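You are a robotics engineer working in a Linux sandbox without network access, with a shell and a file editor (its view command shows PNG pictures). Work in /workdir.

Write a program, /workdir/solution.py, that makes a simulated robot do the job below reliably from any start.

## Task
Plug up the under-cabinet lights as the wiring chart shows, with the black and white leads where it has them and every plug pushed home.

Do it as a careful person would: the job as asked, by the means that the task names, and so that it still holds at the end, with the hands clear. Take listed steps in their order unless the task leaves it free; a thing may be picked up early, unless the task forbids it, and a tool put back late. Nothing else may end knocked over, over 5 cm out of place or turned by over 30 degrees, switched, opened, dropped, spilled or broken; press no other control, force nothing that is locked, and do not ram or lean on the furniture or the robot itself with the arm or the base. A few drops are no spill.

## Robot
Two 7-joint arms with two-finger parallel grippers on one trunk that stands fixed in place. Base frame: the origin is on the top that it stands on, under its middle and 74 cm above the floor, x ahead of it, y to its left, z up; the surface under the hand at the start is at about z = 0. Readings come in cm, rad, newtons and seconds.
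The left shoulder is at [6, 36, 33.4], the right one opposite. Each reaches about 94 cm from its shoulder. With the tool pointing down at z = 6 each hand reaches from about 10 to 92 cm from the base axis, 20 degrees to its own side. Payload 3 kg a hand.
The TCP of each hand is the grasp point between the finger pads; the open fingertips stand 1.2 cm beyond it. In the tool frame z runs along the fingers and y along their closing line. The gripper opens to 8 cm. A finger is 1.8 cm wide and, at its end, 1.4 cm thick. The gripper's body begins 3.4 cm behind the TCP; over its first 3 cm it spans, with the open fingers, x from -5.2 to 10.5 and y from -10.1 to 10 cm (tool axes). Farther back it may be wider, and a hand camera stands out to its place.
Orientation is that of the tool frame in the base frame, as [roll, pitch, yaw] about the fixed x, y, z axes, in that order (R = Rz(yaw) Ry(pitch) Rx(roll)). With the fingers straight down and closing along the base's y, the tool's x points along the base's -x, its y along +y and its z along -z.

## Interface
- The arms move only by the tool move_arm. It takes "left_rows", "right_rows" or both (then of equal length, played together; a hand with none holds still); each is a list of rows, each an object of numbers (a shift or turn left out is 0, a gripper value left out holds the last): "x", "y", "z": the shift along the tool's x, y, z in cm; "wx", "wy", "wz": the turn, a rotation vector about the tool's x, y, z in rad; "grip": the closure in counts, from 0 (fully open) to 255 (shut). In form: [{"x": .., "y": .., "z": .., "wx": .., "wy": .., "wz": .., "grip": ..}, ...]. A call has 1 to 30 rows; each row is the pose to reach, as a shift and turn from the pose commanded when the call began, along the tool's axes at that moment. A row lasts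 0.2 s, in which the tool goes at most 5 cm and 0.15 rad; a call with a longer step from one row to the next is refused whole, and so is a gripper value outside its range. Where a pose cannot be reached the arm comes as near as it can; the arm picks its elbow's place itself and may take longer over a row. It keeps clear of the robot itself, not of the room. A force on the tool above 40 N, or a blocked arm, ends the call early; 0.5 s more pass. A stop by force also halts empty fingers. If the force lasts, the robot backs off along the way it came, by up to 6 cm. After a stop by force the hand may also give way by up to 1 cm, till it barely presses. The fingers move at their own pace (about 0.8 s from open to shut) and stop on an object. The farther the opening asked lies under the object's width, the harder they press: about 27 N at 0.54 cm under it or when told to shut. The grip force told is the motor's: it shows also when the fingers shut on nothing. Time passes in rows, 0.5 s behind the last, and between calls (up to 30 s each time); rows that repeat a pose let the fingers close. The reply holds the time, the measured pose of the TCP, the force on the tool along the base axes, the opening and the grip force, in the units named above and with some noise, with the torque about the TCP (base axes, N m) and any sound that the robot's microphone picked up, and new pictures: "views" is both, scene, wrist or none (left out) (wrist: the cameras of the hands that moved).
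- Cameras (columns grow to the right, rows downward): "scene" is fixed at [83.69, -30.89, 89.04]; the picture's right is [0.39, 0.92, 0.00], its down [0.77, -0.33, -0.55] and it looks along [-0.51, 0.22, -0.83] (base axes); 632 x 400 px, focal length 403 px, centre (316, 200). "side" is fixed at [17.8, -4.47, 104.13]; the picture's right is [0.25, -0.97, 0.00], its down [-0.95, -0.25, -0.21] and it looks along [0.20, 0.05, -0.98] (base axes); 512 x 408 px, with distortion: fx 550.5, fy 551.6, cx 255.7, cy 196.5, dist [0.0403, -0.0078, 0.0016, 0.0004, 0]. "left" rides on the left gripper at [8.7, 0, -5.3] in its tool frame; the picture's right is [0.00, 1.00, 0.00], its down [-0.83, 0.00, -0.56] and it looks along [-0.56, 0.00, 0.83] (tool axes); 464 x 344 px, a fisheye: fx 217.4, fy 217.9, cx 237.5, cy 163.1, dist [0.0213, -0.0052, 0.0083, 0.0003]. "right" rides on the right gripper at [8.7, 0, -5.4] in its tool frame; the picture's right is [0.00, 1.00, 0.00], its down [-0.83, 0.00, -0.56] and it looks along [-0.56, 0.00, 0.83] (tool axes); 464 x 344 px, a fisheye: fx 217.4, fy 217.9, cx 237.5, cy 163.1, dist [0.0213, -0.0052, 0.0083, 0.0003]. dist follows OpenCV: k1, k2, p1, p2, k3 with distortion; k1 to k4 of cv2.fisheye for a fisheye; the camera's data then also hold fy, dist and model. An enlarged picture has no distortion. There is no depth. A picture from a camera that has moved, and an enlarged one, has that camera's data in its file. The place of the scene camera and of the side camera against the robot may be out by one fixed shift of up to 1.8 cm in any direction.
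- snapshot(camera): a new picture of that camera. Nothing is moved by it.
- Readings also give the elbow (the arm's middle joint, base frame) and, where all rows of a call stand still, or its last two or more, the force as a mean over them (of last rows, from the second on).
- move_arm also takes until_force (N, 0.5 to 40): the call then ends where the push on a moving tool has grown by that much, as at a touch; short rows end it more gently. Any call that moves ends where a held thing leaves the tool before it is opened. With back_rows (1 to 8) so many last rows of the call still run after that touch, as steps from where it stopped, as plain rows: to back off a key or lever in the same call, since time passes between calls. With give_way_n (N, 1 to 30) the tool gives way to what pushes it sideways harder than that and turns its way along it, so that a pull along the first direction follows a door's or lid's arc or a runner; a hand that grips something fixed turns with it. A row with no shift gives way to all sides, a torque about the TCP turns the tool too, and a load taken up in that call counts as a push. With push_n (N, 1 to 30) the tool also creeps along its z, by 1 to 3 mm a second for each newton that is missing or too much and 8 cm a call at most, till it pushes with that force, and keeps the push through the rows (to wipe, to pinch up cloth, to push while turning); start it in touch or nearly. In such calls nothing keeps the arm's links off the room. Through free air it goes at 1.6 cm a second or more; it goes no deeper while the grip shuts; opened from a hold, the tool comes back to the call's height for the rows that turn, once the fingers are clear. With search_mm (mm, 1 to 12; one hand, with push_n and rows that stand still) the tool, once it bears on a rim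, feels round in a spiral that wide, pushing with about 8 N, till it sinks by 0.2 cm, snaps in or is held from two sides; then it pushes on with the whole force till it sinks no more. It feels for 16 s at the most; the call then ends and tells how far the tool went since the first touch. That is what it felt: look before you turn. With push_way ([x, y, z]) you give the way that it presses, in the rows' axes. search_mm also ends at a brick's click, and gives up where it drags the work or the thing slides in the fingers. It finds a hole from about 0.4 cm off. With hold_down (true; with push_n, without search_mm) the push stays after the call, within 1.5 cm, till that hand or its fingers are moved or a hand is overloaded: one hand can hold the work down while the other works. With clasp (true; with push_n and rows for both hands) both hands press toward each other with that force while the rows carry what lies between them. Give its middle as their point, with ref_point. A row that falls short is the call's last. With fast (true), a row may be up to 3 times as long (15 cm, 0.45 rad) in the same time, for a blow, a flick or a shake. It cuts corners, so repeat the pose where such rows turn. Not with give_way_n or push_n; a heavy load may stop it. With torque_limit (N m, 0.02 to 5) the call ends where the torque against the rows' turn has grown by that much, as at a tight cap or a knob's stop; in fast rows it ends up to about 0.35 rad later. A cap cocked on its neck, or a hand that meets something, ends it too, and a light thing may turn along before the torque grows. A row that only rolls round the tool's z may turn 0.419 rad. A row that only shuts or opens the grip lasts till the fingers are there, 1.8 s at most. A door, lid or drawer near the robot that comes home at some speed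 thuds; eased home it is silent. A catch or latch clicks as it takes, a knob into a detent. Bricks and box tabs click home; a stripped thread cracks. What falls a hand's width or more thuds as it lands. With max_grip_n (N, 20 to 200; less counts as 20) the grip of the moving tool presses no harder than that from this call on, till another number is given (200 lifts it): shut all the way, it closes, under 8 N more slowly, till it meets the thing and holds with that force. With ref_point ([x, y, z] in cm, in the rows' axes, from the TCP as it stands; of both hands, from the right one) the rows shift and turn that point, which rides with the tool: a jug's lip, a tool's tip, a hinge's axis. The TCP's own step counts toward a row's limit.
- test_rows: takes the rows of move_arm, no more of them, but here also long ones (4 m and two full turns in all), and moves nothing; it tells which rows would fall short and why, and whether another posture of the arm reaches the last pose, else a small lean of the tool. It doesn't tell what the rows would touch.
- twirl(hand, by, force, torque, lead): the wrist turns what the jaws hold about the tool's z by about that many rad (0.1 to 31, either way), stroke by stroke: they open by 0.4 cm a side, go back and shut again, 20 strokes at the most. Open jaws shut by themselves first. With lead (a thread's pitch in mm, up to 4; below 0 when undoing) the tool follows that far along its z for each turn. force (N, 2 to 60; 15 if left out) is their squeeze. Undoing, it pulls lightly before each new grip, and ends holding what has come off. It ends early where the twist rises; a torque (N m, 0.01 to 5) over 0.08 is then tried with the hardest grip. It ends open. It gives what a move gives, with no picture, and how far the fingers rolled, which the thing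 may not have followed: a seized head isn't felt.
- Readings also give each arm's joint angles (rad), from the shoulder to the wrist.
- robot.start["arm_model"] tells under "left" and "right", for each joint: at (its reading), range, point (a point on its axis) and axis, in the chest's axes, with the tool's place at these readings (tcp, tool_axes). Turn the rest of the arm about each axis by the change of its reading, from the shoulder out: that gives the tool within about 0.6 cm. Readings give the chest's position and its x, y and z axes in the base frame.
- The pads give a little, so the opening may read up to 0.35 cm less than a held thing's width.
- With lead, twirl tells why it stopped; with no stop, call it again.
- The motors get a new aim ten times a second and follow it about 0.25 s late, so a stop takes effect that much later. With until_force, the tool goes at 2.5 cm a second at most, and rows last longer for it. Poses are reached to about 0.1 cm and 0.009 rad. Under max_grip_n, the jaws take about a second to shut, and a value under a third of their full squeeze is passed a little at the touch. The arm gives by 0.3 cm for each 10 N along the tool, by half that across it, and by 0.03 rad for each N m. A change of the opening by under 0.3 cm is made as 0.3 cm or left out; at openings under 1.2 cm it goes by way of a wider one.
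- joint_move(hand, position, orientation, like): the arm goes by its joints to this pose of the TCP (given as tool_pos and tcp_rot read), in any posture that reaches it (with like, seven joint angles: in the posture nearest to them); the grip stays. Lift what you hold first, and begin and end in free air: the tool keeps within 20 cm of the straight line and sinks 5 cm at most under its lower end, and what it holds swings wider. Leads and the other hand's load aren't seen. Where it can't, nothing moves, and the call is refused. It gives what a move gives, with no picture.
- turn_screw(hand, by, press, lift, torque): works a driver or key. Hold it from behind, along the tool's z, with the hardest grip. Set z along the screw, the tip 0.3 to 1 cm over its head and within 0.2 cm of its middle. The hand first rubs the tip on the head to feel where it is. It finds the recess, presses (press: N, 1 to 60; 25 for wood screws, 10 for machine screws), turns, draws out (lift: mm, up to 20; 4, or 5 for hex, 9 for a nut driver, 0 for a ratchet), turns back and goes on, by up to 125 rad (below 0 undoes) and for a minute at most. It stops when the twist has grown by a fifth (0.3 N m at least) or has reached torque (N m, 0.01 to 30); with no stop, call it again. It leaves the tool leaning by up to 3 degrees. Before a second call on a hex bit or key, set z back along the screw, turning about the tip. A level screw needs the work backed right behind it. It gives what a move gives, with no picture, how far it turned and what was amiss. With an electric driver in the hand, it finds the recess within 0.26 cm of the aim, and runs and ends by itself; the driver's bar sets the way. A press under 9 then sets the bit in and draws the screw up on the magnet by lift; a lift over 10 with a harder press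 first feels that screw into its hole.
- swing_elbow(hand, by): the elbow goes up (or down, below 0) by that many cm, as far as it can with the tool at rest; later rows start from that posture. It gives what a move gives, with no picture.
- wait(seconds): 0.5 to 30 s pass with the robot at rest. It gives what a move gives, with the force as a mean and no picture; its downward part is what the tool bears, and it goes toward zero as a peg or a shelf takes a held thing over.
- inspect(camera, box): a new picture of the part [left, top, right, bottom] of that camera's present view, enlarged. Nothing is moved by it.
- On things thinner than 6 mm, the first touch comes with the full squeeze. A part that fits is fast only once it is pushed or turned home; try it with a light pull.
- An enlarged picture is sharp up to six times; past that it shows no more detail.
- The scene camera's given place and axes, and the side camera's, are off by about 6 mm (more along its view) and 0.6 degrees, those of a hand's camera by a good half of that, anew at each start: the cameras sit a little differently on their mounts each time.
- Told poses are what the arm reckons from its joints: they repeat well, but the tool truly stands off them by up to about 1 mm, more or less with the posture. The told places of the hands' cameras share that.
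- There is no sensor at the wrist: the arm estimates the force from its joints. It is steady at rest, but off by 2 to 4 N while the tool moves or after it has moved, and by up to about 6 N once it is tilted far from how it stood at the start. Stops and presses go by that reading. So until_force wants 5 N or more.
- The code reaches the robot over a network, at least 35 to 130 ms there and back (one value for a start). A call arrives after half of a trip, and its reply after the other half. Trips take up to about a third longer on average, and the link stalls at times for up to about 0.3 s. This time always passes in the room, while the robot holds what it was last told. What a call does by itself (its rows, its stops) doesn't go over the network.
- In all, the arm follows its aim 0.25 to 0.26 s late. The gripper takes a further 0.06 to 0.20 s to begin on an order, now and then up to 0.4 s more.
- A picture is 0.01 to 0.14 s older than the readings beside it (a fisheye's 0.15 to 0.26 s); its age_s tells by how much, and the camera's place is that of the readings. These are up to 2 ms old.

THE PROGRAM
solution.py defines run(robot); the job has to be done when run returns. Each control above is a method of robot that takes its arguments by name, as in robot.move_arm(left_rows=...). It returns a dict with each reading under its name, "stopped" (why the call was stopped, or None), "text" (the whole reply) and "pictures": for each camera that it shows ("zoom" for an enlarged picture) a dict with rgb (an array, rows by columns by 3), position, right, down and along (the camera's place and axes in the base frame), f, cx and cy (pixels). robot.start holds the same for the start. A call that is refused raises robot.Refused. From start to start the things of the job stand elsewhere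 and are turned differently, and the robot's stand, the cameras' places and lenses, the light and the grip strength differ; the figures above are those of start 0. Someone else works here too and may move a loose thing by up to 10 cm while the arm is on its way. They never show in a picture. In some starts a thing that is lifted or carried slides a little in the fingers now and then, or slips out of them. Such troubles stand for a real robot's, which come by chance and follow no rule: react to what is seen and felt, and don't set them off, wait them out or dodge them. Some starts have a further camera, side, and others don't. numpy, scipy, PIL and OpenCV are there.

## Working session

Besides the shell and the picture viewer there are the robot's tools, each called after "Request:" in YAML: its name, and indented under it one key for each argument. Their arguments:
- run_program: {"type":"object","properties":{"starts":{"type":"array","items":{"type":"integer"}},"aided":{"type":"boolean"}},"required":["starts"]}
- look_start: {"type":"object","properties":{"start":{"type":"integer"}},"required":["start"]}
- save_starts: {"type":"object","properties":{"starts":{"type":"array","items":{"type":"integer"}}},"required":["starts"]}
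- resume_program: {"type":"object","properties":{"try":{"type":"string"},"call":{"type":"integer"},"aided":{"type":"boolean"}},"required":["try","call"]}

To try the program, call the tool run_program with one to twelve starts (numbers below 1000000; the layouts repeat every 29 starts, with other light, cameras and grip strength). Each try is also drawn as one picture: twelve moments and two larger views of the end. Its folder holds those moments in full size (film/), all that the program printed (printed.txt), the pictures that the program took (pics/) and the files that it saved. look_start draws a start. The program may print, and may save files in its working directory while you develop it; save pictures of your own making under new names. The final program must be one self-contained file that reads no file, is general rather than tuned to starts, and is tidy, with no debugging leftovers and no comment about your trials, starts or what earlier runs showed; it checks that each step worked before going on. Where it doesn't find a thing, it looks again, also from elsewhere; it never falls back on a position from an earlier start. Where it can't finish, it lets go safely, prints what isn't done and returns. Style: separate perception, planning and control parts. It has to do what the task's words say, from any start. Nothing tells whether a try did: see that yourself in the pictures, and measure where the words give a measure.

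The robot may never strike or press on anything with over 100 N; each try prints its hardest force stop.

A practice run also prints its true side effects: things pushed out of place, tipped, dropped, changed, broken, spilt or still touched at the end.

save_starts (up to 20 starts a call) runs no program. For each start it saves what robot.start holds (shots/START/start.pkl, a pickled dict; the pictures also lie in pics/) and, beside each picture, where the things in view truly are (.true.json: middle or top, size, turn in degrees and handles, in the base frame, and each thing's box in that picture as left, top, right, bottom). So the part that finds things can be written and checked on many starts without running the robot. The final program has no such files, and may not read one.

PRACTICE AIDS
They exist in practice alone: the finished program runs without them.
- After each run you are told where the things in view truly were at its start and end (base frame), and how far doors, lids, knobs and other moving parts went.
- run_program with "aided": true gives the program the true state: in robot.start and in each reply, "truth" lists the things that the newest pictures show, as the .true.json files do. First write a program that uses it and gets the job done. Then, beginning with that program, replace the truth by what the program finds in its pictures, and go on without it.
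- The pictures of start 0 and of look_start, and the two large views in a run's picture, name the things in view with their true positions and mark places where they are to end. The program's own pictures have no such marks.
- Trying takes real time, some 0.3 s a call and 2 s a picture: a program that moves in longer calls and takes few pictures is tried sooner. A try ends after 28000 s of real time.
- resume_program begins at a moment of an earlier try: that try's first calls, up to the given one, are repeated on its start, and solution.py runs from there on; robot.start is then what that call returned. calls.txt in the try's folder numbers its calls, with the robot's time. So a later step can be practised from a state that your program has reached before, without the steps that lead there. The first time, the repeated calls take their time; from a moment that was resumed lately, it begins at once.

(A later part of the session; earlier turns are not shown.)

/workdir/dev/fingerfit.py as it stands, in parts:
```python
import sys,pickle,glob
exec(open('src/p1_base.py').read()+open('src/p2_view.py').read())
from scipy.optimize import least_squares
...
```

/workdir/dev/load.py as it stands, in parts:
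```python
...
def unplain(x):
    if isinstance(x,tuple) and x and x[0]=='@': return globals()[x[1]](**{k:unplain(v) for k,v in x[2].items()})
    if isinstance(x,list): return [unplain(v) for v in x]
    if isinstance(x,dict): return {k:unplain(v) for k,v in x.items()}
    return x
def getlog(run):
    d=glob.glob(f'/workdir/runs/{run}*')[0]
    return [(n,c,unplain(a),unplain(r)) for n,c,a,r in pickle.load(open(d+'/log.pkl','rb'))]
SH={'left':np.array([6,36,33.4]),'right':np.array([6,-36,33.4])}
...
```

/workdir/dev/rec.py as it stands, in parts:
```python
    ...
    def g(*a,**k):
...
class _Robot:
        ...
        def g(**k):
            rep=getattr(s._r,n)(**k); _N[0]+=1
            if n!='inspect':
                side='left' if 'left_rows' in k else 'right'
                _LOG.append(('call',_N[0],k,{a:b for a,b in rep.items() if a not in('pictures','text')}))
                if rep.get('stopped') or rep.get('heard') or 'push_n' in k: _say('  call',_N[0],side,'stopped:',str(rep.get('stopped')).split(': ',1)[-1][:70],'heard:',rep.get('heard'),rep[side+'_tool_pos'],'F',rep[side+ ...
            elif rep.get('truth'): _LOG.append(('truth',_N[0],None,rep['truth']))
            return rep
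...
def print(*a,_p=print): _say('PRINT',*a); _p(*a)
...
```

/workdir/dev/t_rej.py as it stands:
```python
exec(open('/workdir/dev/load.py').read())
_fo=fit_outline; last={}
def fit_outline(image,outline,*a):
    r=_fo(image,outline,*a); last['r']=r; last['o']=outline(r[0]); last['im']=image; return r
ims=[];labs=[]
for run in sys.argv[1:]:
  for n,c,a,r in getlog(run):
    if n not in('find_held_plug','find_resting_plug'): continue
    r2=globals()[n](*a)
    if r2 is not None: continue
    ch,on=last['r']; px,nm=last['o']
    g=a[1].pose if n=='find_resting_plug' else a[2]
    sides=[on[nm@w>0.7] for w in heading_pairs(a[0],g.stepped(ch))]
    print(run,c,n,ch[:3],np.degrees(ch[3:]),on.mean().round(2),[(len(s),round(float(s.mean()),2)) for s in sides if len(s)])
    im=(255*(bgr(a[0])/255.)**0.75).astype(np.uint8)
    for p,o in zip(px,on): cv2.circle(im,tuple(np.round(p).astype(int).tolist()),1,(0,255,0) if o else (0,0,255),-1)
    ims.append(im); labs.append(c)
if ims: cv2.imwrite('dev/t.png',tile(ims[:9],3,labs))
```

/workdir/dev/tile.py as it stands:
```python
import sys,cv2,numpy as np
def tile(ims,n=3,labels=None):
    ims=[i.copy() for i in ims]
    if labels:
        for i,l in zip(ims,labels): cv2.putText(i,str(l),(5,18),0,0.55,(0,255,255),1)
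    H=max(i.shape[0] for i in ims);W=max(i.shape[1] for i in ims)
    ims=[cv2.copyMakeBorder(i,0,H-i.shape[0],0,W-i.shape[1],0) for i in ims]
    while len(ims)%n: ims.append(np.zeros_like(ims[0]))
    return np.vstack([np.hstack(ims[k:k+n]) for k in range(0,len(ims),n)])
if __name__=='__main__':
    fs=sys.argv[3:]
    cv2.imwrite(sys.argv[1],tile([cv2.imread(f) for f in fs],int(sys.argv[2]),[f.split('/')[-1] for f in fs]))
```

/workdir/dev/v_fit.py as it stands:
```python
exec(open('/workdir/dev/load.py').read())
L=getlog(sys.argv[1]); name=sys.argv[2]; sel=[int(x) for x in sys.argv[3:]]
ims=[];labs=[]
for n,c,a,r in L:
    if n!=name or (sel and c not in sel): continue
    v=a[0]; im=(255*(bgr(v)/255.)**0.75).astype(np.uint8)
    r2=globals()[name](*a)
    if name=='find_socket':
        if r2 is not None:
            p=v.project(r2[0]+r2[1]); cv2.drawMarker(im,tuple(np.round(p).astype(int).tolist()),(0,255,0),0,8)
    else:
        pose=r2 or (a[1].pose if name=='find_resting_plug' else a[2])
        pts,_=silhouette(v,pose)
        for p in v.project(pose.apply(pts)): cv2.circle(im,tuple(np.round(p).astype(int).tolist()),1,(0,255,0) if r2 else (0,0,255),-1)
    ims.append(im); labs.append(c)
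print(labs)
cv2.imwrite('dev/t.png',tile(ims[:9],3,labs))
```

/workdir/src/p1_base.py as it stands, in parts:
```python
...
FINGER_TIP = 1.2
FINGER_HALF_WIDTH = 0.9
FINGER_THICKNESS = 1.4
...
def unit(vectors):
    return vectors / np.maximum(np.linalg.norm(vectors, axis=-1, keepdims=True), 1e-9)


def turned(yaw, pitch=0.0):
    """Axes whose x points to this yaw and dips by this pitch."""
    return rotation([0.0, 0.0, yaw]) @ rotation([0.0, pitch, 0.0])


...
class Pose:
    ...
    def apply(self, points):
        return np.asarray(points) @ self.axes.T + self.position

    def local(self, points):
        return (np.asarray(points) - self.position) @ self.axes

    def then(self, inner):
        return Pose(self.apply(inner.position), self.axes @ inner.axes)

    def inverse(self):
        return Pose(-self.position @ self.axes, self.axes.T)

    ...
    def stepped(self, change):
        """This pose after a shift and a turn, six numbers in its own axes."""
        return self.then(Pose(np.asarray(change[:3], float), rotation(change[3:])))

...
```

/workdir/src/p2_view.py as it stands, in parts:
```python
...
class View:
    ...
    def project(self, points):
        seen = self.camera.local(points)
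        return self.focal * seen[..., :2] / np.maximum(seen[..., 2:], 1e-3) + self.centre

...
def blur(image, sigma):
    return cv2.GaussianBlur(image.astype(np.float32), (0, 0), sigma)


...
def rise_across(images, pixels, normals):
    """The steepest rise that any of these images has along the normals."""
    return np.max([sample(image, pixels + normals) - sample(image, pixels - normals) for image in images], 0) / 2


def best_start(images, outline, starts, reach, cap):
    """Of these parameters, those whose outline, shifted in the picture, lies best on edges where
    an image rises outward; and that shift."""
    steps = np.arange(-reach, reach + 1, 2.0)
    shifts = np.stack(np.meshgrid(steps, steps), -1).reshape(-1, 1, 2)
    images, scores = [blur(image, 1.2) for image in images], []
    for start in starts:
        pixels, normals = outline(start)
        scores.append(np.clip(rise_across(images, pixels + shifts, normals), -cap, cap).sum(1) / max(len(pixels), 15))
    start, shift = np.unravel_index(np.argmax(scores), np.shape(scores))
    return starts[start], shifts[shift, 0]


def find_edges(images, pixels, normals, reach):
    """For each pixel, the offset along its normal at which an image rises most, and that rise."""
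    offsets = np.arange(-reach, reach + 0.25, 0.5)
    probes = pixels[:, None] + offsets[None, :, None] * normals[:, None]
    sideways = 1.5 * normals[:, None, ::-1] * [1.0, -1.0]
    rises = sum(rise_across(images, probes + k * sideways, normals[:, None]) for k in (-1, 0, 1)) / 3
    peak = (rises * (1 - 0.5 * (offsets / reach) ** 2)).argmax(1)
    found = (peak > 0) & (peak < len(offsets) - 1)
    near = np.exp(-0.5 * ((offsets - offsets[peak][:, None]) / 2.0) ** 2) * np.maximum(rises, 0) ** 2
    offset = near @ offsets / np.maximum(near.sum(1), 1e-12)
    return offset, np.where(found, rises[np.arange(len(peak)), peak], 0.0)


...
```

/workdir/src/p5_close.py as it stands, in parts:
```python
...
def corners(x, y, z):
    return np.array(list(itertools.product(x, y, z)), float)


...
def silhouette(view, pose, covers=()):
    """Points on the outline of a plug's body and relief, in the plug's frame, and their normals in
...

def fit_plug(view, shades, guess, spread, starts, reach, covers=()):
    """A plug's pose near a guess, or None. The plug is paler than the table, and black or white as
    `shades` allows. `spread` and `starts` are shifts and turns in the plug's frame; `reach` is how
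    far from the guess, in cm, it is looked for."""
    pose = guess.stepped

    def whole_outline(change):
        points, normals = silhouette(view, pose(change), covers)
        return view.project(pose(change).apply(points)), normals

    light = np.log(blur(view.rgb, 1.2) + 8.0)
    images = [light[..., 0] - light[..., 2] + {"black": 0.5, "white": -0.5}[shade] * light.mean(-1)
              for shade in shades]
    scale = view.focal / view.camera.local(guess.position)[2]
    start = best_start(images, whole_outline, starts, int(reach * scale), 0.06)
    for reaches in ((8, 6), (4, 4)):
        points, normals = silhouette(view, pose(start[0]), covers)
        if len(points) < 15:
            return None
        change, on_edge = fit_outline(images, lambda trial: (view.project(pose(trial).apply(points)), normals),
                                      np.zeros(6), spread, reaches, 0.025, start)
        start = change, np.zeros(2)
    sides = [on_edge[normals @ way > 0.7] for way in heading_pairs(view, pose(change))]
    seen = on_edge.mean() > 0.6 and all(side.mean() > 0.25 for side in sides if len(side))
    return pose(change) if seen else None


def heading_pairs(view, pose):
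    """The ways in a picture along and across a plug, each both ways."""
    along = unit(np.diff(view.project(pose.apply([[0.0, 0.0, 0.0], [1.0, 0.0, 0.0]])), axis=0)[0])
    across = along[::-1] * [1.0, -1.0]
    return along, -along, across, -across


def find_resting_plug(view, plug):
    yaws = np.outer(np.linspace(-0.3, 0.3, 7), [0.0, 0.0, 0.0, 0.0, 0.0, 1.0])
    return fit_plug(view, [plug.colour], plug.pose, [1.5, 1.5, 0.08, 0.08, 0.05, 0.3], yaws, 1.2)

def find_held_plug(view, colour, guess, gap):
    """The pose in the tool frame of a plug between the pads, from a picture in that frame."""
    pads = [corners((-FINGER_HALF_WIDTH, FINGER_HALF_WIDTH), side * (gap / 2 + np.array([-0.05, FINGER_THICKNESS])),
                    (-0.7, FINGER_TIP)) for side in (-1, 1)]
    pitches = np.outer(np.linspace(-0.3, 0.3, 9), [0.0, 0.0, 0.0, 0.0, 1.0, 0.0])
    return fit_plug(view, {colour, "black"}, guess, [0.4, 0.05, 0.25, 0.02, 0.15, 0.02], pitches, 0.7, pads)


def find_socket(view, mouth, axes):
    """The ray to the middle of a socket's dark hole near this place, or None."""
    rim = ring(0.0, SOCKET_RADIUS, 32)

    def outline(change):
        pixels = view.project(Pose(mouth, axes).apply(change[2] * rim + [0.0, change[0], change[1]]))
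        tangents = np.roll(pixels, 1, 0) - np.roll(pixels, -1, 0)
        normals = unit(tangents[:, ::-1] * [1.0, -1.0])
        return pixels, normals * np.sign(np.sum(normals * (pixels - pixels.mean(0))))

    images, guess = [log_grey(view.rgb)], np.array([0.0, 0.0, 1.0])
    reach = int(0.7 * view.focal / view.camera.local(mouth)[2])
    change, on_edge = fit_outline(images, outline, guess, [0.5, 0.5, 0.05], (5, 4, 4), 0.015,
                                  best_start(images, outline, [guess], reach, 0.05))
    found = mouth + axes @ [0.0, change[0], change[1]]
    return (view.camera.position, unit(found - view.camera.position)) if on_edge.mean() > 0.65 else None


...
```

View /workdir/dev/t.png

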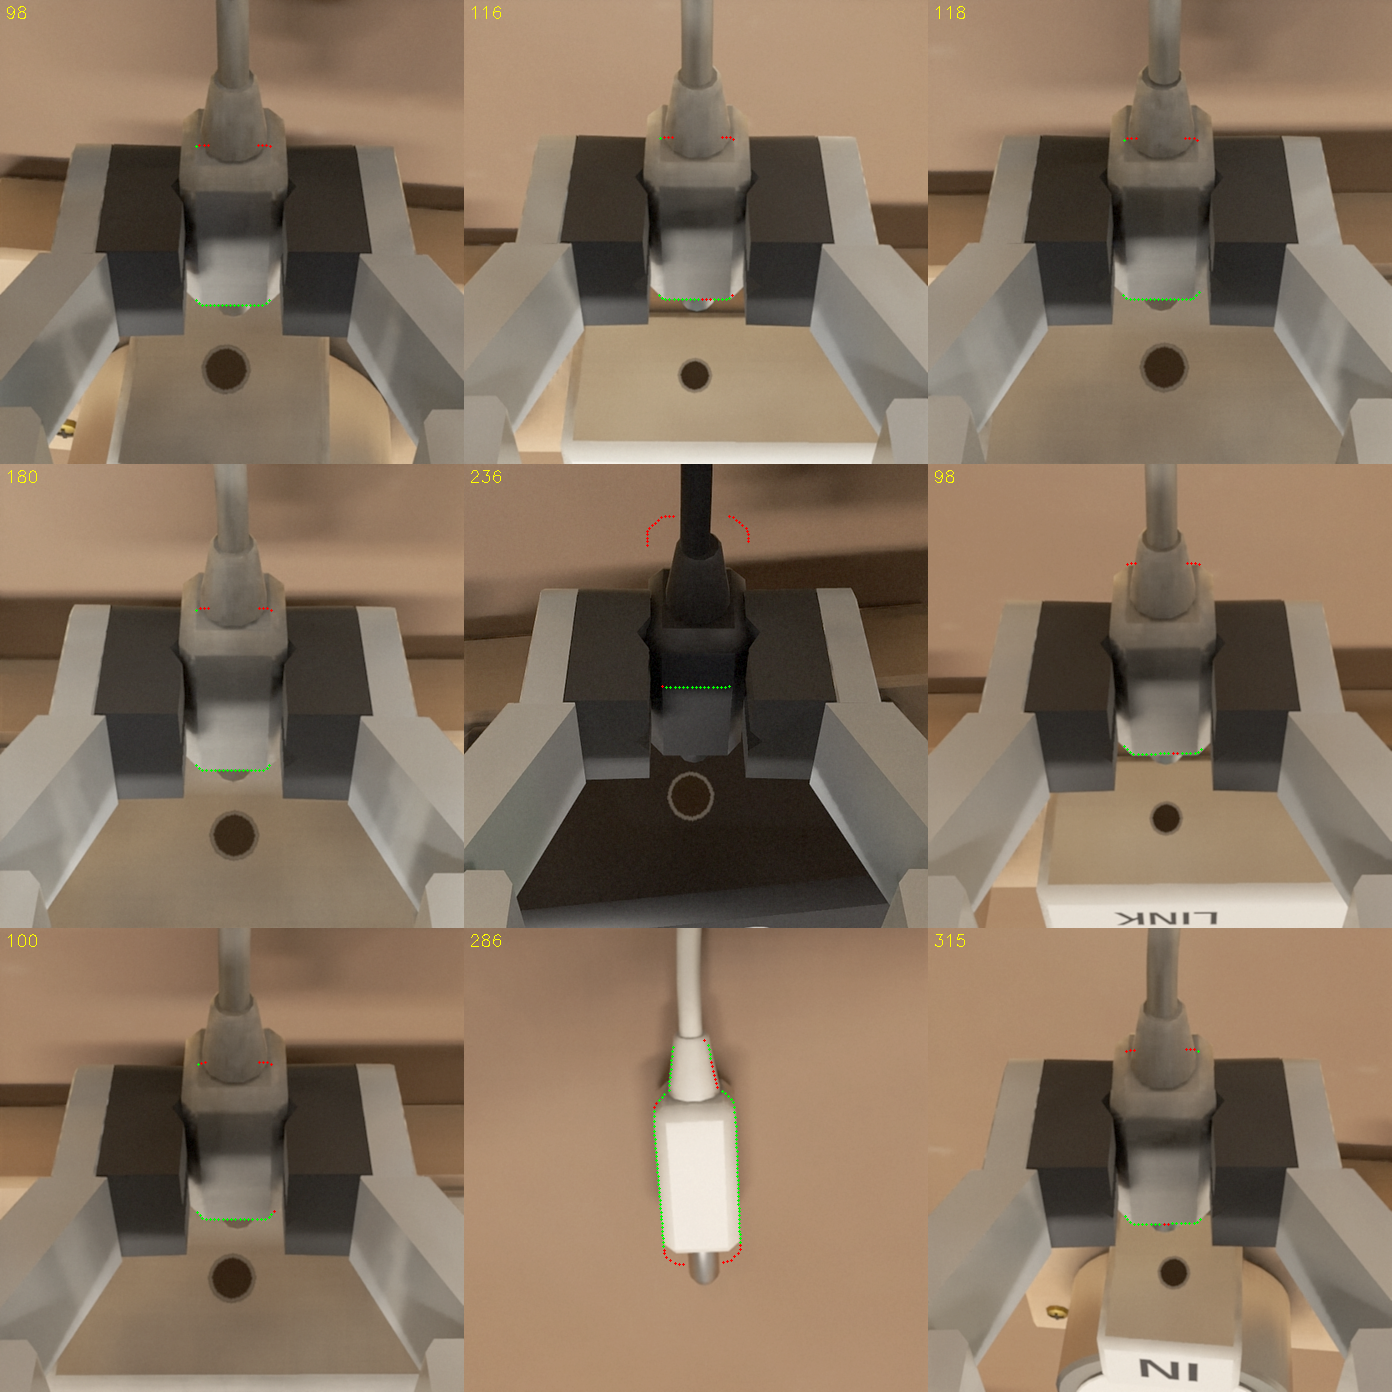

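```bash
cd /workdir && python3 - <<'EOF'
import re
p='src/p2_view.py'; s=open(p).read()
old=s[s.index('def best_start'):s.index('def find_edges')]
new='''def best_start(images, outline, starts, reach, cap):
    """Of these parameters, those whose outline, shifted in the picture, lies best on edges where
    an image rises outward; and that shift."""
    steps = np.arange(-reach, reach + 1, 2.0)
    shifts = np.stack(np.meshgrid(steps, steps), -1).reshape(-1, 1, 2)
    images, scores = [blur(image, 1.2) for image in images], []
    for start in starts:
        pixels, normals = outline(start)
        scores.append(np.sum(np.clip(rise_across(images, pixels + shifts, normals) / cap, -1, 1) - 0.15, 1))
    start, shift = np.unravel_index(np.argmax(scores), np.shape(scores))
    return starts[start], shifts[shift, 0]


'''
s=s.replace(old,new); open(p,'w').write(s)
p='src/p5_close.py'; s=open(p).read()
s=s.replace('''    start = best_start(images, whole_outline, starts, int(reach * scale), 0.06)
    for reaches in ((8, 6), (4, 4)):
        points, normals = silhouette(view, pose(start[0]), covers)
''','''    change = np.zeros(6)
    for size in (1.0, 0.3):
        start = best_start(images, whole_outline, change + size * starts, 2 * int(size * reach * scale / 2), 0.04)
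        points, normals = silhouette(view, pose(start[0]), covers)
''').replace('''np.zeros(6), spread, reaches, 0.025, start)
        start = change, np.zeros(2)
''','''np.zeros(6), spread, (6, 4, 4), 0.025, start)
''')
open(p,'w').write(s)
EOF
cat > dev/t_held.py <<'EOF'
exec(open('/workdir/dev/load.py').read())
L=[x for r in sys.argv[1:] for x in getlog(r) if x[0]=='find_held_plug']
rng=np.random.default_rng(0)
def err(ref,r):
    e=ref.inverse().then(r); return np.r_[e.apply([2.4,0,0])[[0,2]]-[2.4,0],np.degrees(Rotation.from_matrix(e.axes).as_rotvec()[1])]
E={0:[],1:[]}; t=time.time()
for n,c,a,r in L:
    r2=find_held_plug(*a); out=[]
    E[0].append(err(a[2],r2) if r2 else np.full(3,np.nan))
    for k in range(3):
        d=np.array([rng.uniform(-.4,.4),0,rng.uniform(-.3,.3),0,rng.uniform(-.15,.15),0])
        r3=find_held_plug(a[0],a[1],a[2].stepped(d),a[3])
        E[1].append(err(a[2],r3) if r3 else np.full(3,np.nan))
    if os.environ.get('V'): print(c,a[1],E[0][-1],*E[1][-3:])
for k,e in E.items():
    e=np.array(e); print(k,len(e),'none',np.isnan(e[:,0]).sum(),'mean',np.nanmean(e,0),'sd',np.nanstd(e,0),'max',np.nanmax(np.abs(e),0))
print((time.time()-t)/len(L)/4)
EOF
V=1 python3 dev/t_held.py 014_start7 014_start9
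```

```text
35 black [ 0.06  0.11 -3.09] [ 0.09  0.11 -3.65] [-0.04  0.12 -1.71] [ 0.03  0.11 -2.7 ]
37 black [ 0.02  0.01 -0.34] [ 0.06  0.   -0.92] [ 0.11 -0.01 -1.66] [-0.09  0.02  1.1 ]
55 black [ 0.03  0.09 -2.69] [ 0.04  0.09 -2.85] [-0.03  0.09 -1.94] [ 0.03  0.08 -2.63]
57 black [ 0.01 -0.   -0.06] [ 0.02 -0.   -0.22] [ 0.06 -0.01 -0.98] [ 0.04 -0.   -0.58]
75 white [-0.03  0.04 -0.7 ] [-0.23  0.07  1.79] [-0.07  0.05 -0.2 ] [ 0.03  0.03 -1.44]
77 white [-0.03 -0.02  0.97] [ 0.08 -0.04 -0.38] [-0.16  0.01  2.43] [nan nan nan]
96 white [-0.02 -0.07  1.09] [ 0.06 -0.08 -0.14] [ 0.12 -0.1  -0.47] [ 0.01 -0.08  0.7 ]
98 white [-0.02  0.    0.34] [ 0.04 -0.01 -0.46] [-0.25  0.05  3.21] [-0.23  0.05  3.08]
116 white [-0.03 -0.1   2.04] [-0.22 -0.05  4.14] [-0.2  -0.06  4.23] [ 0.04 -0.12  1.45]
118 white [-0.04 -0.12  2.41] [-0.09 -0.1   2.98] [-0.2  -0.08  4.46] [ 0.2  -0.16 -0.72]
137 white [-0.05 -0.07  0.2 ] [-0.05 -0.07  0.11] [-0.09 -0.06  0.72] [-0.22 -0.04  2.28]
139 white [-0.02 -0.01  0.7 ] [nan nan nan] [-0.03 -0.01  0.78] [nan nan nan]
158 white [-0.03 -0.08  1.14] [nan nan nan] [nan nan nan] [-0.01 -0.09  1.07]
160 white [nan nan nan] [nan nan nan] [nan nan nan] [nan nan nan]
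178 white [ 0.   -0.05  1.2 ] [ 0.16 -0.09 -0.38] [ 0.03  0.25 -2.72] [ 0.03 -0.05  0.89]
180 white [ 0.01 -0.01 -0.01] [-0.12  0.01  1.66] [ 0.15 -0.04 -1.88] [-0.05 -0.    0.81]
198 white [ 0.01 -0.05  0.42] [-0.05 -0.03  1.09] [ 0.02 -0.06  0.41] [-0.05 -0.01  0.91]
200 white [nan nan nan] [ 0.11 -0.05 -0.87] [ 0.18 -0.06 -1.69] [nan nan nan]
234 black [nan nan nan] [nan nan nan] [-0.12  0.14 -1.74] [nan nan nan]
236 black [nan nan nan] [ 0.37 -0.03 -5.13] [nan nan nan] [-0.    0.02 -0.1 ]
254 black [ 0.07  0.09 -2.8 ] [ 0.12  0.09 -3.51] [ 0.07  0.09 -2.87] [ 0.03  0.1  -2.19]
256 black [ 0.03 -0.   -0.49] [ 0.07 -0.01 -1.02] [ 0.05 -0.01 -0.63] [ 0.07 -0.01 -1.06]
304 white [-0.06 -0.08  0.29] [ 0.02 -0.09 -0.8 ] [-0.1  -0.07  0.76] [-0.11 -0.07  0.99]
306 white [nan nan nan] [-0.12  0.01  1.53] [nan nan nan] [ 0.07 -0.01 -0.84]
35 black [ 0.02  0.12 -3.12] [ 0.02  0.12 -3.26] [ 0.01  0.13 -3.21] [ 0.01  0.12 -2.93]
37 black [ 0.02  0.01 -0.65] [ 0.05  0.01 -1.06] [ 0.04  0.01 -0.85] [ 0.01  0.01 -0.34]
56 white [-0.02 -0.06 -0.12] [nan nan nan] [-0.03 -0.06  0.04] [-0.33  0.    3.63]
58 white [ 0.03 -0.03  0.39] [nan nan nan] [ 0.01 -0.02  0.51] [ 0.07 -0.04 -0.15]
77 white [-0.06 -0.04 -0.05] [-0.06 -0.04 -0.16] [-0.15 -0.03  1.19] [-0.15 -0.03  1.3 ]
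79 white [-0.   -0.01  0.36] [nan nan nan] [-0.01 -0.01  0.47] [nan nan nan]
98 white [-0.03 -0.11  1.31] [-0.05 -0.11  1.54] [-0.14 -0.09  2.47] [-0.01 -0.12  1.2 ]
100 white [nan nan nan] [-0.   -0.14  1.21] [-0.   -0.14  1.24] [ 0.   -0.14  1.17]
119 black [ 0.08  0.12 -3.73] [ 0.13  0.12 -4.6 ] [ 0.05  0.13 -3.2 ] [ 0.08  0.13 -3.83]
121 black [ 0.03  0.   -0.55] [ 0.03  0.   -0.6 ] [ 0.07  0.   -1.24] [ 0.02  0.   -0.42]
139 black [nan nan nan] [-0.08  0.16 -1.16] [nan nan nan] [nan nan nan]
141 black [ 0.09  0.   -1.76] [ 0.02  0.02 -0.68] [-0.14 -0.01  2.53] [nan nan nan]
160 white [-0.03 -0.08  0.76] [ 0.02 -0.09  0.04] [ 0.01 -0.09  0.23] [ 0.03 -0.1  -0.02]
162 white [ 0.   -0.01  0.27] [-0.02 -0.01  0.45] [ 0.03 -0.01 -0.08] [ 0.04 -0.02 -0.29]
180 white [ 0.01 -0.09  0.8 ] [ 0.01 -0.09  0.87] [-0.02 -0.08  1.13] [-0.22 -0.04  3.41]
182 white [-0.04  0.    0.33] [-0.07  0.01  0.71] [-0.05  0.    0.48] [ 0.01 -0.01 -0.25]
201 black [ 0.03  0.13 -3.62] [ 0.04  0.13 -3.84] [ 0.07  0.13 -4.27] [ 0.03  0.13 -3.68]
203 black [ 0.03  0.   -0.73] [ 0.02  0.01 -0.48] [-0.    0.01 -0.16] [ 0.07 -0.   -1.39]
236 white [ 0.02  0.   -0.12] [ 0.07 -0.   -0.94] [-0.07  0.02  1.01] [ 0.02  0.   -0.07]
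238 white [ 0.01 -0.01  0.19] [nan nan nan] [ 0.01 -0.01  0.28] [ 0.04 -0.02 -0.16]
256 white [-0.02  0.04 -0.31] [ 0.03  0.03 -1.09] [-0.01  0.04 -0.48] [ 0.    0.04 -0.73]
258 white [nan nan nan] [ 0.06 -0.04 -0.22] [nan nan nan] [-0.01 -0.02  0.91]
315 white [nan nan nan] [-0.01 -0.05  1.8 ] [ 0.13 -0.08  0.04] [ 0.12 -0.08  0.18]
317 white [ 0.01 -0.04  0.96] [-0.06 -0.03  1.72] [ 0.02 -0.04  0.84] [ 0.05 -0.05  0.59]
0 48 none 9 mean [ 0.   -0.01 -0.22] sd [0.04 0.06 1.48] max [0.09 0.13 3.73]
1 144 none 22 mean [-0.   -0.01 -0.17] sd [0.1  0.07 1.88] max [0.37 0.25 5.13]
0.16388743122418722
```

```bash
cd /workdir && python3 dev/t_rej.py 014_start7 014_start9
```

```text
014_start7 160 find_held_plug [0.02 0.   0.26] [ 0.01 -7.45  0.02] 0.56 [(11, 0.0), (10, 0.4), (10, 1.0), (10, 0.9)]
014_start7 200 find_held_plug [0.01 0.01 0.24] [ 0.02 -6.45  0.06] 0.58 [(9, 0.0), (12, 0.42), (12, 1.0), (12, 0.75)]
014_start7 234 find_held_plug [-0.02  0.    0.12] [-0.04 -5.22 -0.  ] 0.58 [(8, 0.25), (7, 0.0), (11, 0.82), (10, 1.0)]
014_start7 236 find_held_plug [0.   0.02 0.21] [  0.03 -11.91  -0.39] 0.44 [(11, 0.18), (6, 0.67), (13, 0.08), (11, 0.91)]
014_start7 306 find_held_plug [-0.02  0.02  0.46] [ -0.08 -11.87   0.22] 0.66 [(9, 0.22), (8, 0.25), (13, 0.92), (12, 0.92)]
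014_start7 332 find_resting_plug [ 0.01 -0.01  0.05] [0.11 3.44 0.23] 0.94 [(10, 1.0), (7, 0.0), (46, 1.0), (46, 1.0)]
014_start9 100 find_held_plug [-0.01 -0.    0.39] [ -0.06 -11.9    0.01] 0.55 [(11, 0.09), (7, 0.57), (12, 0.67), (12, 0.83)]
014_start9 139 find_held_plug [0.08 0.   0.25] [-0.04 -9.37 -0.14] 0.73 [(11, 0.09), (9, 0.78), (12, 1.0), (12, 1.0)]
014_start9 258 find_held_plug [-0.03 -0.    0.34] [-0.03 -7.1  -0.1 ] 0.63 [(10, 0.0), (13, 0.31), (14, 1.0), (14, 1.0)]
014_start9 315 find_held_plug [0.14 0.01 0.09] [ 0.   -4.55 -0.01] 0.53 [(11, 0.0), (5, 0.6), (11, 0.82), (13, 0.62)]
```

View /workdir/dev/t.png

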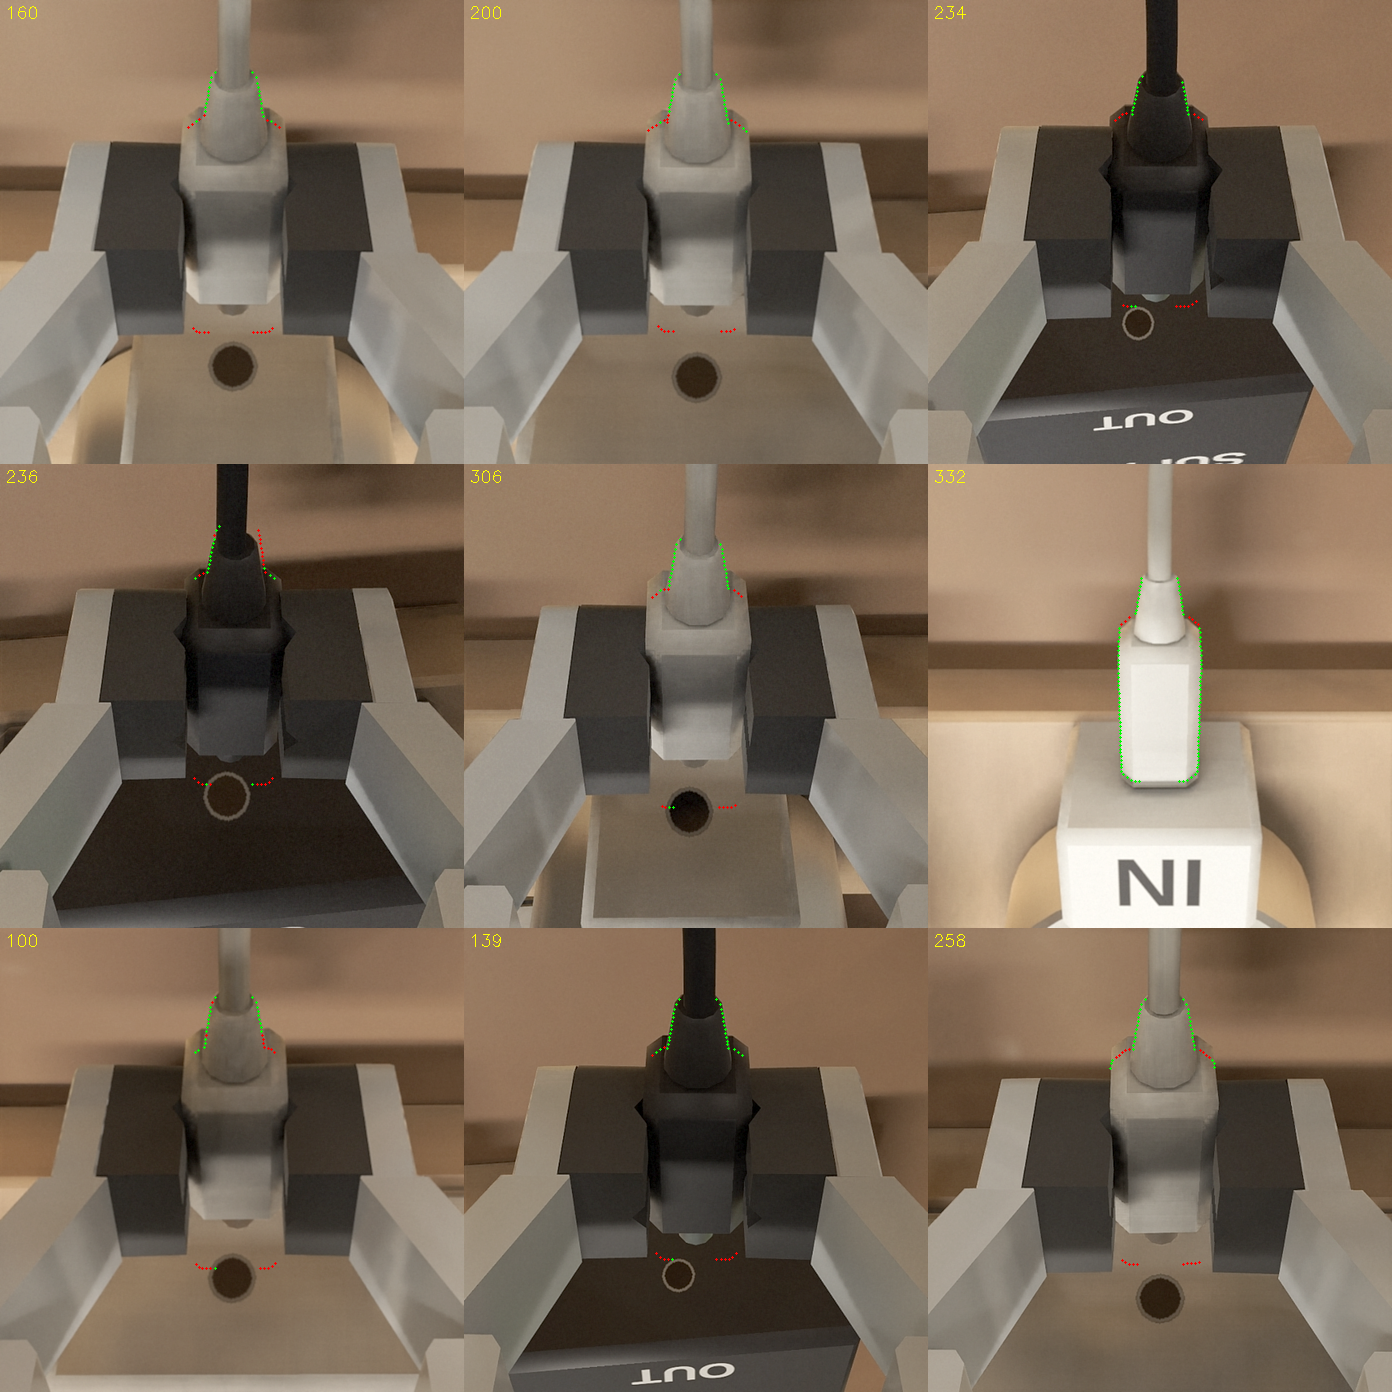

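```bash
cd /workdir && python3 - <<'EOF'
p='src/p2_view.py'; s=open(p).read()
s=s.replace("scores.append(np.sum(np.clip(rise_across(images, pixels + shifts, normals) / cap, -1, 1) - 0.15, 1))","scores.append(np.clip(rise_across(images, pixels + shifts, normals), -cap, cap).sum(1))")
open(p,'w').write(s)
p='src/p5_close.py'; s=open(p).read()
old=s[s.index('def fit_plug'):s.index('def find_socket')]
new='''def fit_plug(view, shades, guess, spread, starts, reach, covers=()):
    """A plug's pose near a guess, or None. The plug is paler than the table, and black or white as
    `shades` allows. `spread` and `starts` are shifts and turns in the plug's frame; `reach` is how
    far from the guess, in cm, it is looked for."""
    def outline(trial):
        return view.project(guess.stepped(trial).apply(points)), normals

    light = np.log(blur(view.rgb, 1.2) + 8.0)
    images = [light[..., 0] - light[..., 2] + {"black": 0.5, "white": -0.5}[shade] * light.mean(-1)
              for shade in shades]
    scale, change = view.focal / view.camera.local(guess.position)[2], np.zeros(6)
    for size in (1.0, 0.3):
        points, normals = silhouette(view, guess.stepped(change), covers)
        if len(points) < 15:
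            return None
        start = best_start(images, outline, change + size * starts, int(size * reach * scale), 0.04)
        change, on_edge = fit_outline(images, outline, np.zeros(6), spread, (6, 4, 4), 0.025, start)
    pose = guess.stepped(change)
    ahead = unit(view.project(pose.apply([1.0, 0.0, 0.0])) - view.project(pose.position))
    sides = [on_edge[normals @ way > 0.7] for way in (ahead, ahead[::-1] * [1, -1], ahead[::-1] * [-1, 1])]
    return pose if on_edge.mean() > 0.6 and all(side.mean() > 0.3 for side in sides if len(side)) else None


def find_resting_plug(view, plug):
    yaws = np.outer(np.linspace(-0.3, 0.3, 9), [0.0, 0.0, 0.0, 0.0, 0.0, 1.0])
    return fit_plug(view, [plug.colour], plug.pose, [1.5, 1.5, 0.05, 0.05, 0.02, 0.3], yaws, 1.2)


def find_held_plug(view, guess, gap):
    """The pose in the tool frame of a plug between the pads, from a picture in that frame."""
    pads = [corners((-FINGER_HALF_WIDTH, FINGER_HALF_WIDTH), side * (gap / 2 + np.array([-0.05, FINGER_THICKNESS])),
                    (-0.7, FINGER_TIP)) for side in (-1, 1)]
    pitches = np.outer(np.linspace(-0.25, 0.25, 21), [0.0, 0.0, 0.0, 0.0, 1.0, 0.0])
    return fit_plug(view, ["white", "black"], guess, [0.4, 0.05, 0.25, 0.02, 0.15, 0.02], pitches, 0.7, pads)


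'''
s=s.replace(old,new); open(p,'w').write(s)
p='dev/load.py'; s=open(p).read()
s=s.replace("    return [(n,c,unplain(a),unplain(r)) for n,c,a,r in pickle.load(open(d+'/log.pkl','rb'))]",
"""    L=[(n,c,unplain(a),unplain(r)) for n,c,a,r in pickle.load(open(d+'/log.pkl','rb'))]
    return [(n,c,[a[0],a[2],a[3]] if n=='find_held_plug' and len(a)==4 else a,r) for n,c,a,r in L]""")
open(p,'w').write(s)
EOF
sed -i 's/a\[2\]/a[1]/g; s/find_held_plug(a\[0\],a\[1\],a\[1\].stepped(d),a\[3\])/find_held_plug(a[0],a[1].stepped(d),a[2])/; s/print(c,a\[1\],/print(c,/' dev/t_held.py
sed -i "s/else a\[2\]/else a[1]/" dev/t_rej.py dev/v_fit.py dev/rec.py
sed -i '/sides=/d; s/,\[(len(s).*$/)/' dev/t_rej.py
V=1 python3 dev/t_held.py 014_start7 014_start9; python3 dev/t_rej.py 014_start7 014_start9
```

```text
35 [ 0.04  0.11 -2.84] [ 0.09  0.1  -3.54] [-0.04  0.12 -1.7 ] [ 0.03  0.11 -2.69]
37 [-0.06  0.02  0.64] [ 0.05  0.   -0.92] [ 0.11 -0.01 -1.59] [-0.12  0.03  1.41]
55 [ 0.01  0.09 -2.34] [ 0.03  0.08 -2.7 ] [-0.06  0.1  -1.59] [-0.    0.09 -2.25]
57 [-0.02  0.    0.3 ] [-0.    0.    0.09] [ 0.02  0.   -0.24] [ 0.01 -0.   -0.2 ]
75 [-0.03  0.04 -0.68] [-0.22  0.07  1.71] [-0.07  0.05 -0.19] [ 0.07  0.03 -2.04]
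77 [-0.03 -0.02  1.04] [ 0.13 -0.04 -0.96] [-0.16  0.01  2.43] [-0.11  0.    1.89]
96 [-0.01 -0.07  0.89] [ 0.03 -0.07  0.24] [ 0.16 -0.09 -1.79] [ 0.07 -0.08 -0.36]
98 [-0.02  0.    0.32] [ 0.08 -0.01 -1.09] [-0.22  0.04  2.76] [-0.27  0.05  3.59]
116 [-0.03 -0.1   2.05] [-0.22 -0.05  4.13] [-0.2  -0.06  4.21] [ 0.04 -0.12  1.3 ]
118 [-0.04 -0.11  2.43] [-0.05 -0.11  2.36] [-0.2  -0.08  4.45] [ 0.2  -0.17 -0.68]
137 [-0.06 -0.07  0.23] [-0.05 -0.07  0.11] [-0.09 -0.06  0.72] [-0.21 -0.04  2.09]
139 [-0.02 -0.01  0.71] [ 0.01 -0.01  0.23] [-0.03 -0.01  0.79] [-0.03 -0.01  0.85]
158 [ 0.01 -0.09  0.65] [-0.2  -0.04  3.2 ] [-0.12 -0.06  2.16] [ 0.   -0.09  0.77]
160 [-0.   -0.02  0.57] [-0.11  0.01  1.73] [-0.04 -0.01  1.1 ] [ 0.09 -0.03 -0.8 ]
178 [ 0.01 -0.05  0.93] [ 0.14 -0.08 -0.23] [-0.07 -0.03  2.07] [ 0.08 -0.06  0.08]
180 [ 0.02 -0.02 -0.01] [-0.12  0.01  1.67] [ 0.05 -0.03 -0.23] [-0.03 -0.    0.6 ]
198 [ 0.01 -0.05  0.38] [-0.08 -0.03  1.45] [ 0.04 -0.06  0.07] [ 0.02 -0.05  0.2 ]
200 [ 0.07 -0.04 -0.31] [ 0.11 -0.05 -0.78] [ 0.14 -0.06 -1.1 ] [ 0.05 -0.03 -0.07]
234 [-0.12  0.12 -1.46] [-0.2   0.14 -0.72] [-0.14  0.13 -1.23] [ 0.02  0.1  -2.93]
236 [ 0.   -0.01  0.16] [ 0.25 -0.05 -2.65] [-0.02 -0.    0.48] [-0.03 -0.    0.53]
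254 [ 0.05  0.09 -2.51] [ 0.11  0.09 -3.32] [ 0.06  0.09 -2.59] [ 0.01  0.1  -1.91]
256 [ 0.03 -0.   -0.38] [ 0.08 -0.01 -1.05] [ 0.05 -0.01 -0.66] [ 0.08 -0.01 -1.09]
304 [-0.06 -0.08  0.31] [ 0.01 -0.09 -0.67] [-0.13 -0.07  1.11] [-0.11 -0.07  0.99]
306 [ 0.   -0.    0.14] [-0.06  0.01  0.88] [ 0.01 -0.   -0.11] [ 0.09 -0.02 -1.  ]
35 [-0.    0.12 -2.79] [-0.01  0.12 -2.77] [-0.02  0.12 -2.6 ] [-0.    0.12 -2.82]
37 [ 0.01  0.01 -0.44] [ 0.04  0.01 -0.83] [ 0.03  0.   -0.64] [-0.01  0.01 -0.  ]
56 [-0.03 -0.06 -0.11] [-0.12 -0.04  1.12] [-0.03 -0.06  0.  ] [-0.29 -0.    3.15]
58 [ 0.02 -0.03  0.48] [-0.   -0.02  0.77] [ 0.02 -0.03  0.51] [ 0.07 -0.04 -0.11]
77 [-0.06 -0.04 -0.05] [-0.06 -0.04 -0.11] [-0.13 -0.03  0.92] [-0.13 -0.03  1.02]
79 [ 0.02 -0.02  0.12] [-0.02 -0.01  0.65] [ 0.01 -0.02  0.19] [ 0.02 -0.02  0.  ]
98 [-0.04 -0.11  1.44] [-0.05 -0.11  1.51] [-0.16 -0.09  2.91] [-0.01 -0.12  1.17]
100 [-0.02 -0.13  1.45] [-0.   -0.14  1.21] [ 0.   -0.14  1.23] [ 0.   -0.14  1.17]
119 [ 0.02  0.13 -2.71] [ 0.13  0.12 -4.51] [-0.01  0.13 -2.31] [ 0.05  0.13 -3.38]
121 [ 0.01  0.01 -0.32] [-0.02  0.01  0.16] [ 0.08 -0.   -1.37] [-0.02  0.01  0.23]
139 [-0.02  0.14 -1.83] [-0.1   0.15 -0.71] [ 0.13  0.13 -4.08] [ 0.05  0.14 -2.84]
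141 [ 0.01 -0.01 -0.06] [-0.12  0.01  1.95] [-0.17  0.02  2.67] [-0.11  0.01  1.81]
160 [-0.05 -0.08  0.94] [ 0.02 -0.09  0.04] [ 0.01 -0.09  0.23] [ 0.03 -0.1  -0.04]
162 [-0.   -0.01  0.27] [-0.02 -0.    0.46] [ 0.03 -0.02 -0.13] [ 0.05 -0.02 -0.29]
180 [ 0.01 -0.09  0.83] [ 0.   -0.09  0.92] [-0.01 -0.08  1.05] [-0.2  -0.04  3.2 ]
182 [-0.04  0.    0.33] [-0.07  0.01  0.72] [-0.04  0.    0.44] [ 0.01 -0.01 -0.25]
201 [-0.    0.13 -3.02] [ 0.02  0.13 -3.32] [ 0.05  0.13 -4.04] [ 0.01  0.13 -3.12]
203 [ 0.01  0.   -0.39] [-0.    0.01 -0.14] [-0.04  0.01  0.6 ] [ 0.07 -0.   -1.27]
236 [ 0.02  0.   -0.07] [ 0.08 -0.   -1.04] [-0.07  0.02  1.01] [ 0.01  0.   -0.01]
238 [ 0.02 -0.02  0.03] [-0.02 -0.01  0.67] [ 0.   -0.01  0.32] [ 0.05 -0.02 -0.39]
256 [-0.03  0.04 -0.1 ] [ 0.03  0.03 -1.14] [-0.03  0.04 -0.03] [-0.    0.04 -0.59]
258 [ 0.04 -0.03  0.04] [ 0.06 -0.04 -0.24] [-0.04 -0.02  1.31] [-0.02 -0.02  1.11]
315 [ 0.02 -0.06  1.45] [-0.01 -0.05  1.76] [ 0.09 -0.07  0.58] [ 0.07 -0.07  0.83]
317 [ 0.01 -0.04  0.93] [-0.1  -0.02  2.31] [ 0.02 -0.04  0.84] [ 0.04 -0.05  0.63]
0 48 none 0 mean [-0.01 -0.01 -0.05] sd [0.03 0.07 1.25] max [0.12 0.14 3.02]
1 144 none 0 mean [-0.01 -0.01  0.04] sd [0.09 0.07 1.74] max [0.29 0.17 4.51]
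0.2914602408806483
014_start7 338 find_resting_plug [0.16 0.02 0.03] [-1.25  0.14  0.3 ] 0.84
014_start9 113 find_resting_plug [ 0.41 -0.04 -0.04] [ 0.03  0.15 -0.48] 0.9
014_start9 133 find_resting_plug [-0.04  0.17 -0.02] [ 1.65  0.31 -4.81] 0.88
```

View /workdir/dev/t.png

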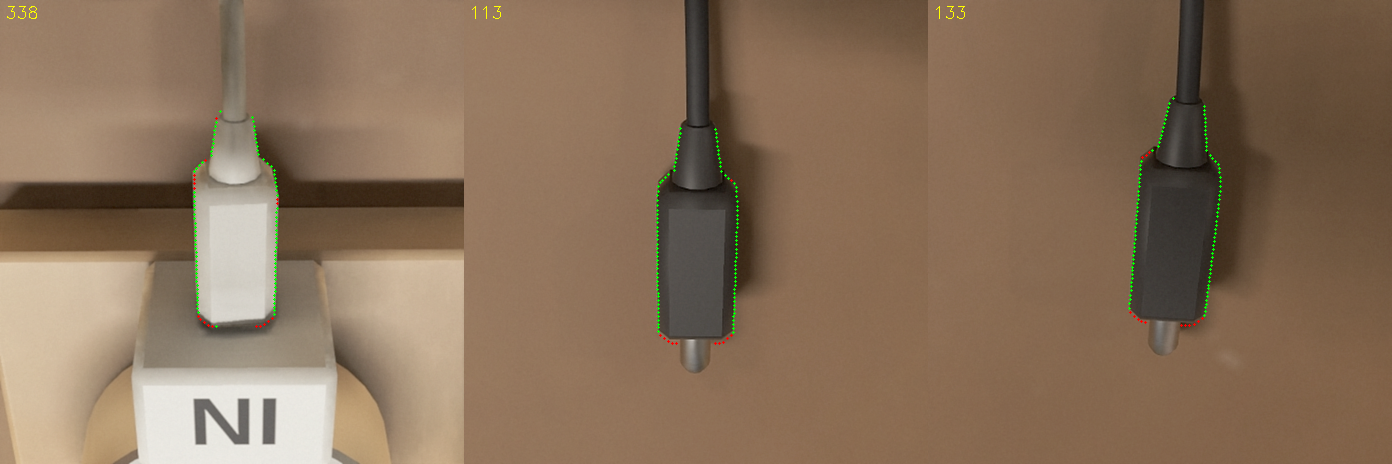

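```bash
cd /workdir && cat > dev/t_dim2.py <<'EOF'
exec(open('/workdir/dev/load.py').read())
L=[x for r in sys.argv[1:] for x in getlog(r) if x[0]=='find_resting_plug' and x[3] is not None]
R={}
for n,c,a,r in L:
    view,plug=a; g=Pose(r.position*[1,1,0]+plug.pose.position*[0,0,1],turned(r.yaw))
    light = np.log(blur(view.rgb, 1.2) + 8.0)
    images = [light[..., 0] - light[..., 2] + {"black": 0.5, "white": -0.5}[plug.colour] * light.mean(-1)]
    pts,nm=silhouette(view,g)
    body=pts[:,0]>-1.41
    def ol(t):
        p=pts.copy()
        p[body,0]*=1+t[6]/1.4; p[body,1:]*=1+t[7]/.65; p[~body,0]-=t[6]; p[~body,1:]*=1+t[8]/.35
        return view.project(g.stepped(t[:6]).apply(p)),nm
    t,on=fit_outline(images,ol,np.zeros(9),[1,1,.001,.001,.001,.2,.2,.1,.1],(10,8,6,4,4),0.025)
    R.setdefault((plug.colour,plug.socket is not None),[]).append(np.r_[t[0]+g.local(g.position)[0],t[6:],on.mean()])
for k,v in R.items(): print(k,len(v),np.median(v,0).round(3).tolist(),np.std(v,0).round(3).tolist())
EOF
python3 dev/t_dim2.py 014_start7 014_start9
```

```text
('black', False) 9 [-0.004, -0.097, -0.012, 0.009, 0.966] [0.019, 0.032, 0.01, 0.006, 0.02]
('white', False) 21 [0.018, -0.008, 0.005, 0.002, 0.965] [0.01, 0.004, 0.002, 0.002, 0.028]
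('black', True) 8 [-0.02, -0.043, -0.009, 0.009, 0.948] [0.026, 0.02, 0.003, 0.004, 0.106]
('white', True) 16 [0.02, -0.043, 0.008, 0.004, 0.991] [0.02, 0.024, 0.003, 0.003, 0.018]
```

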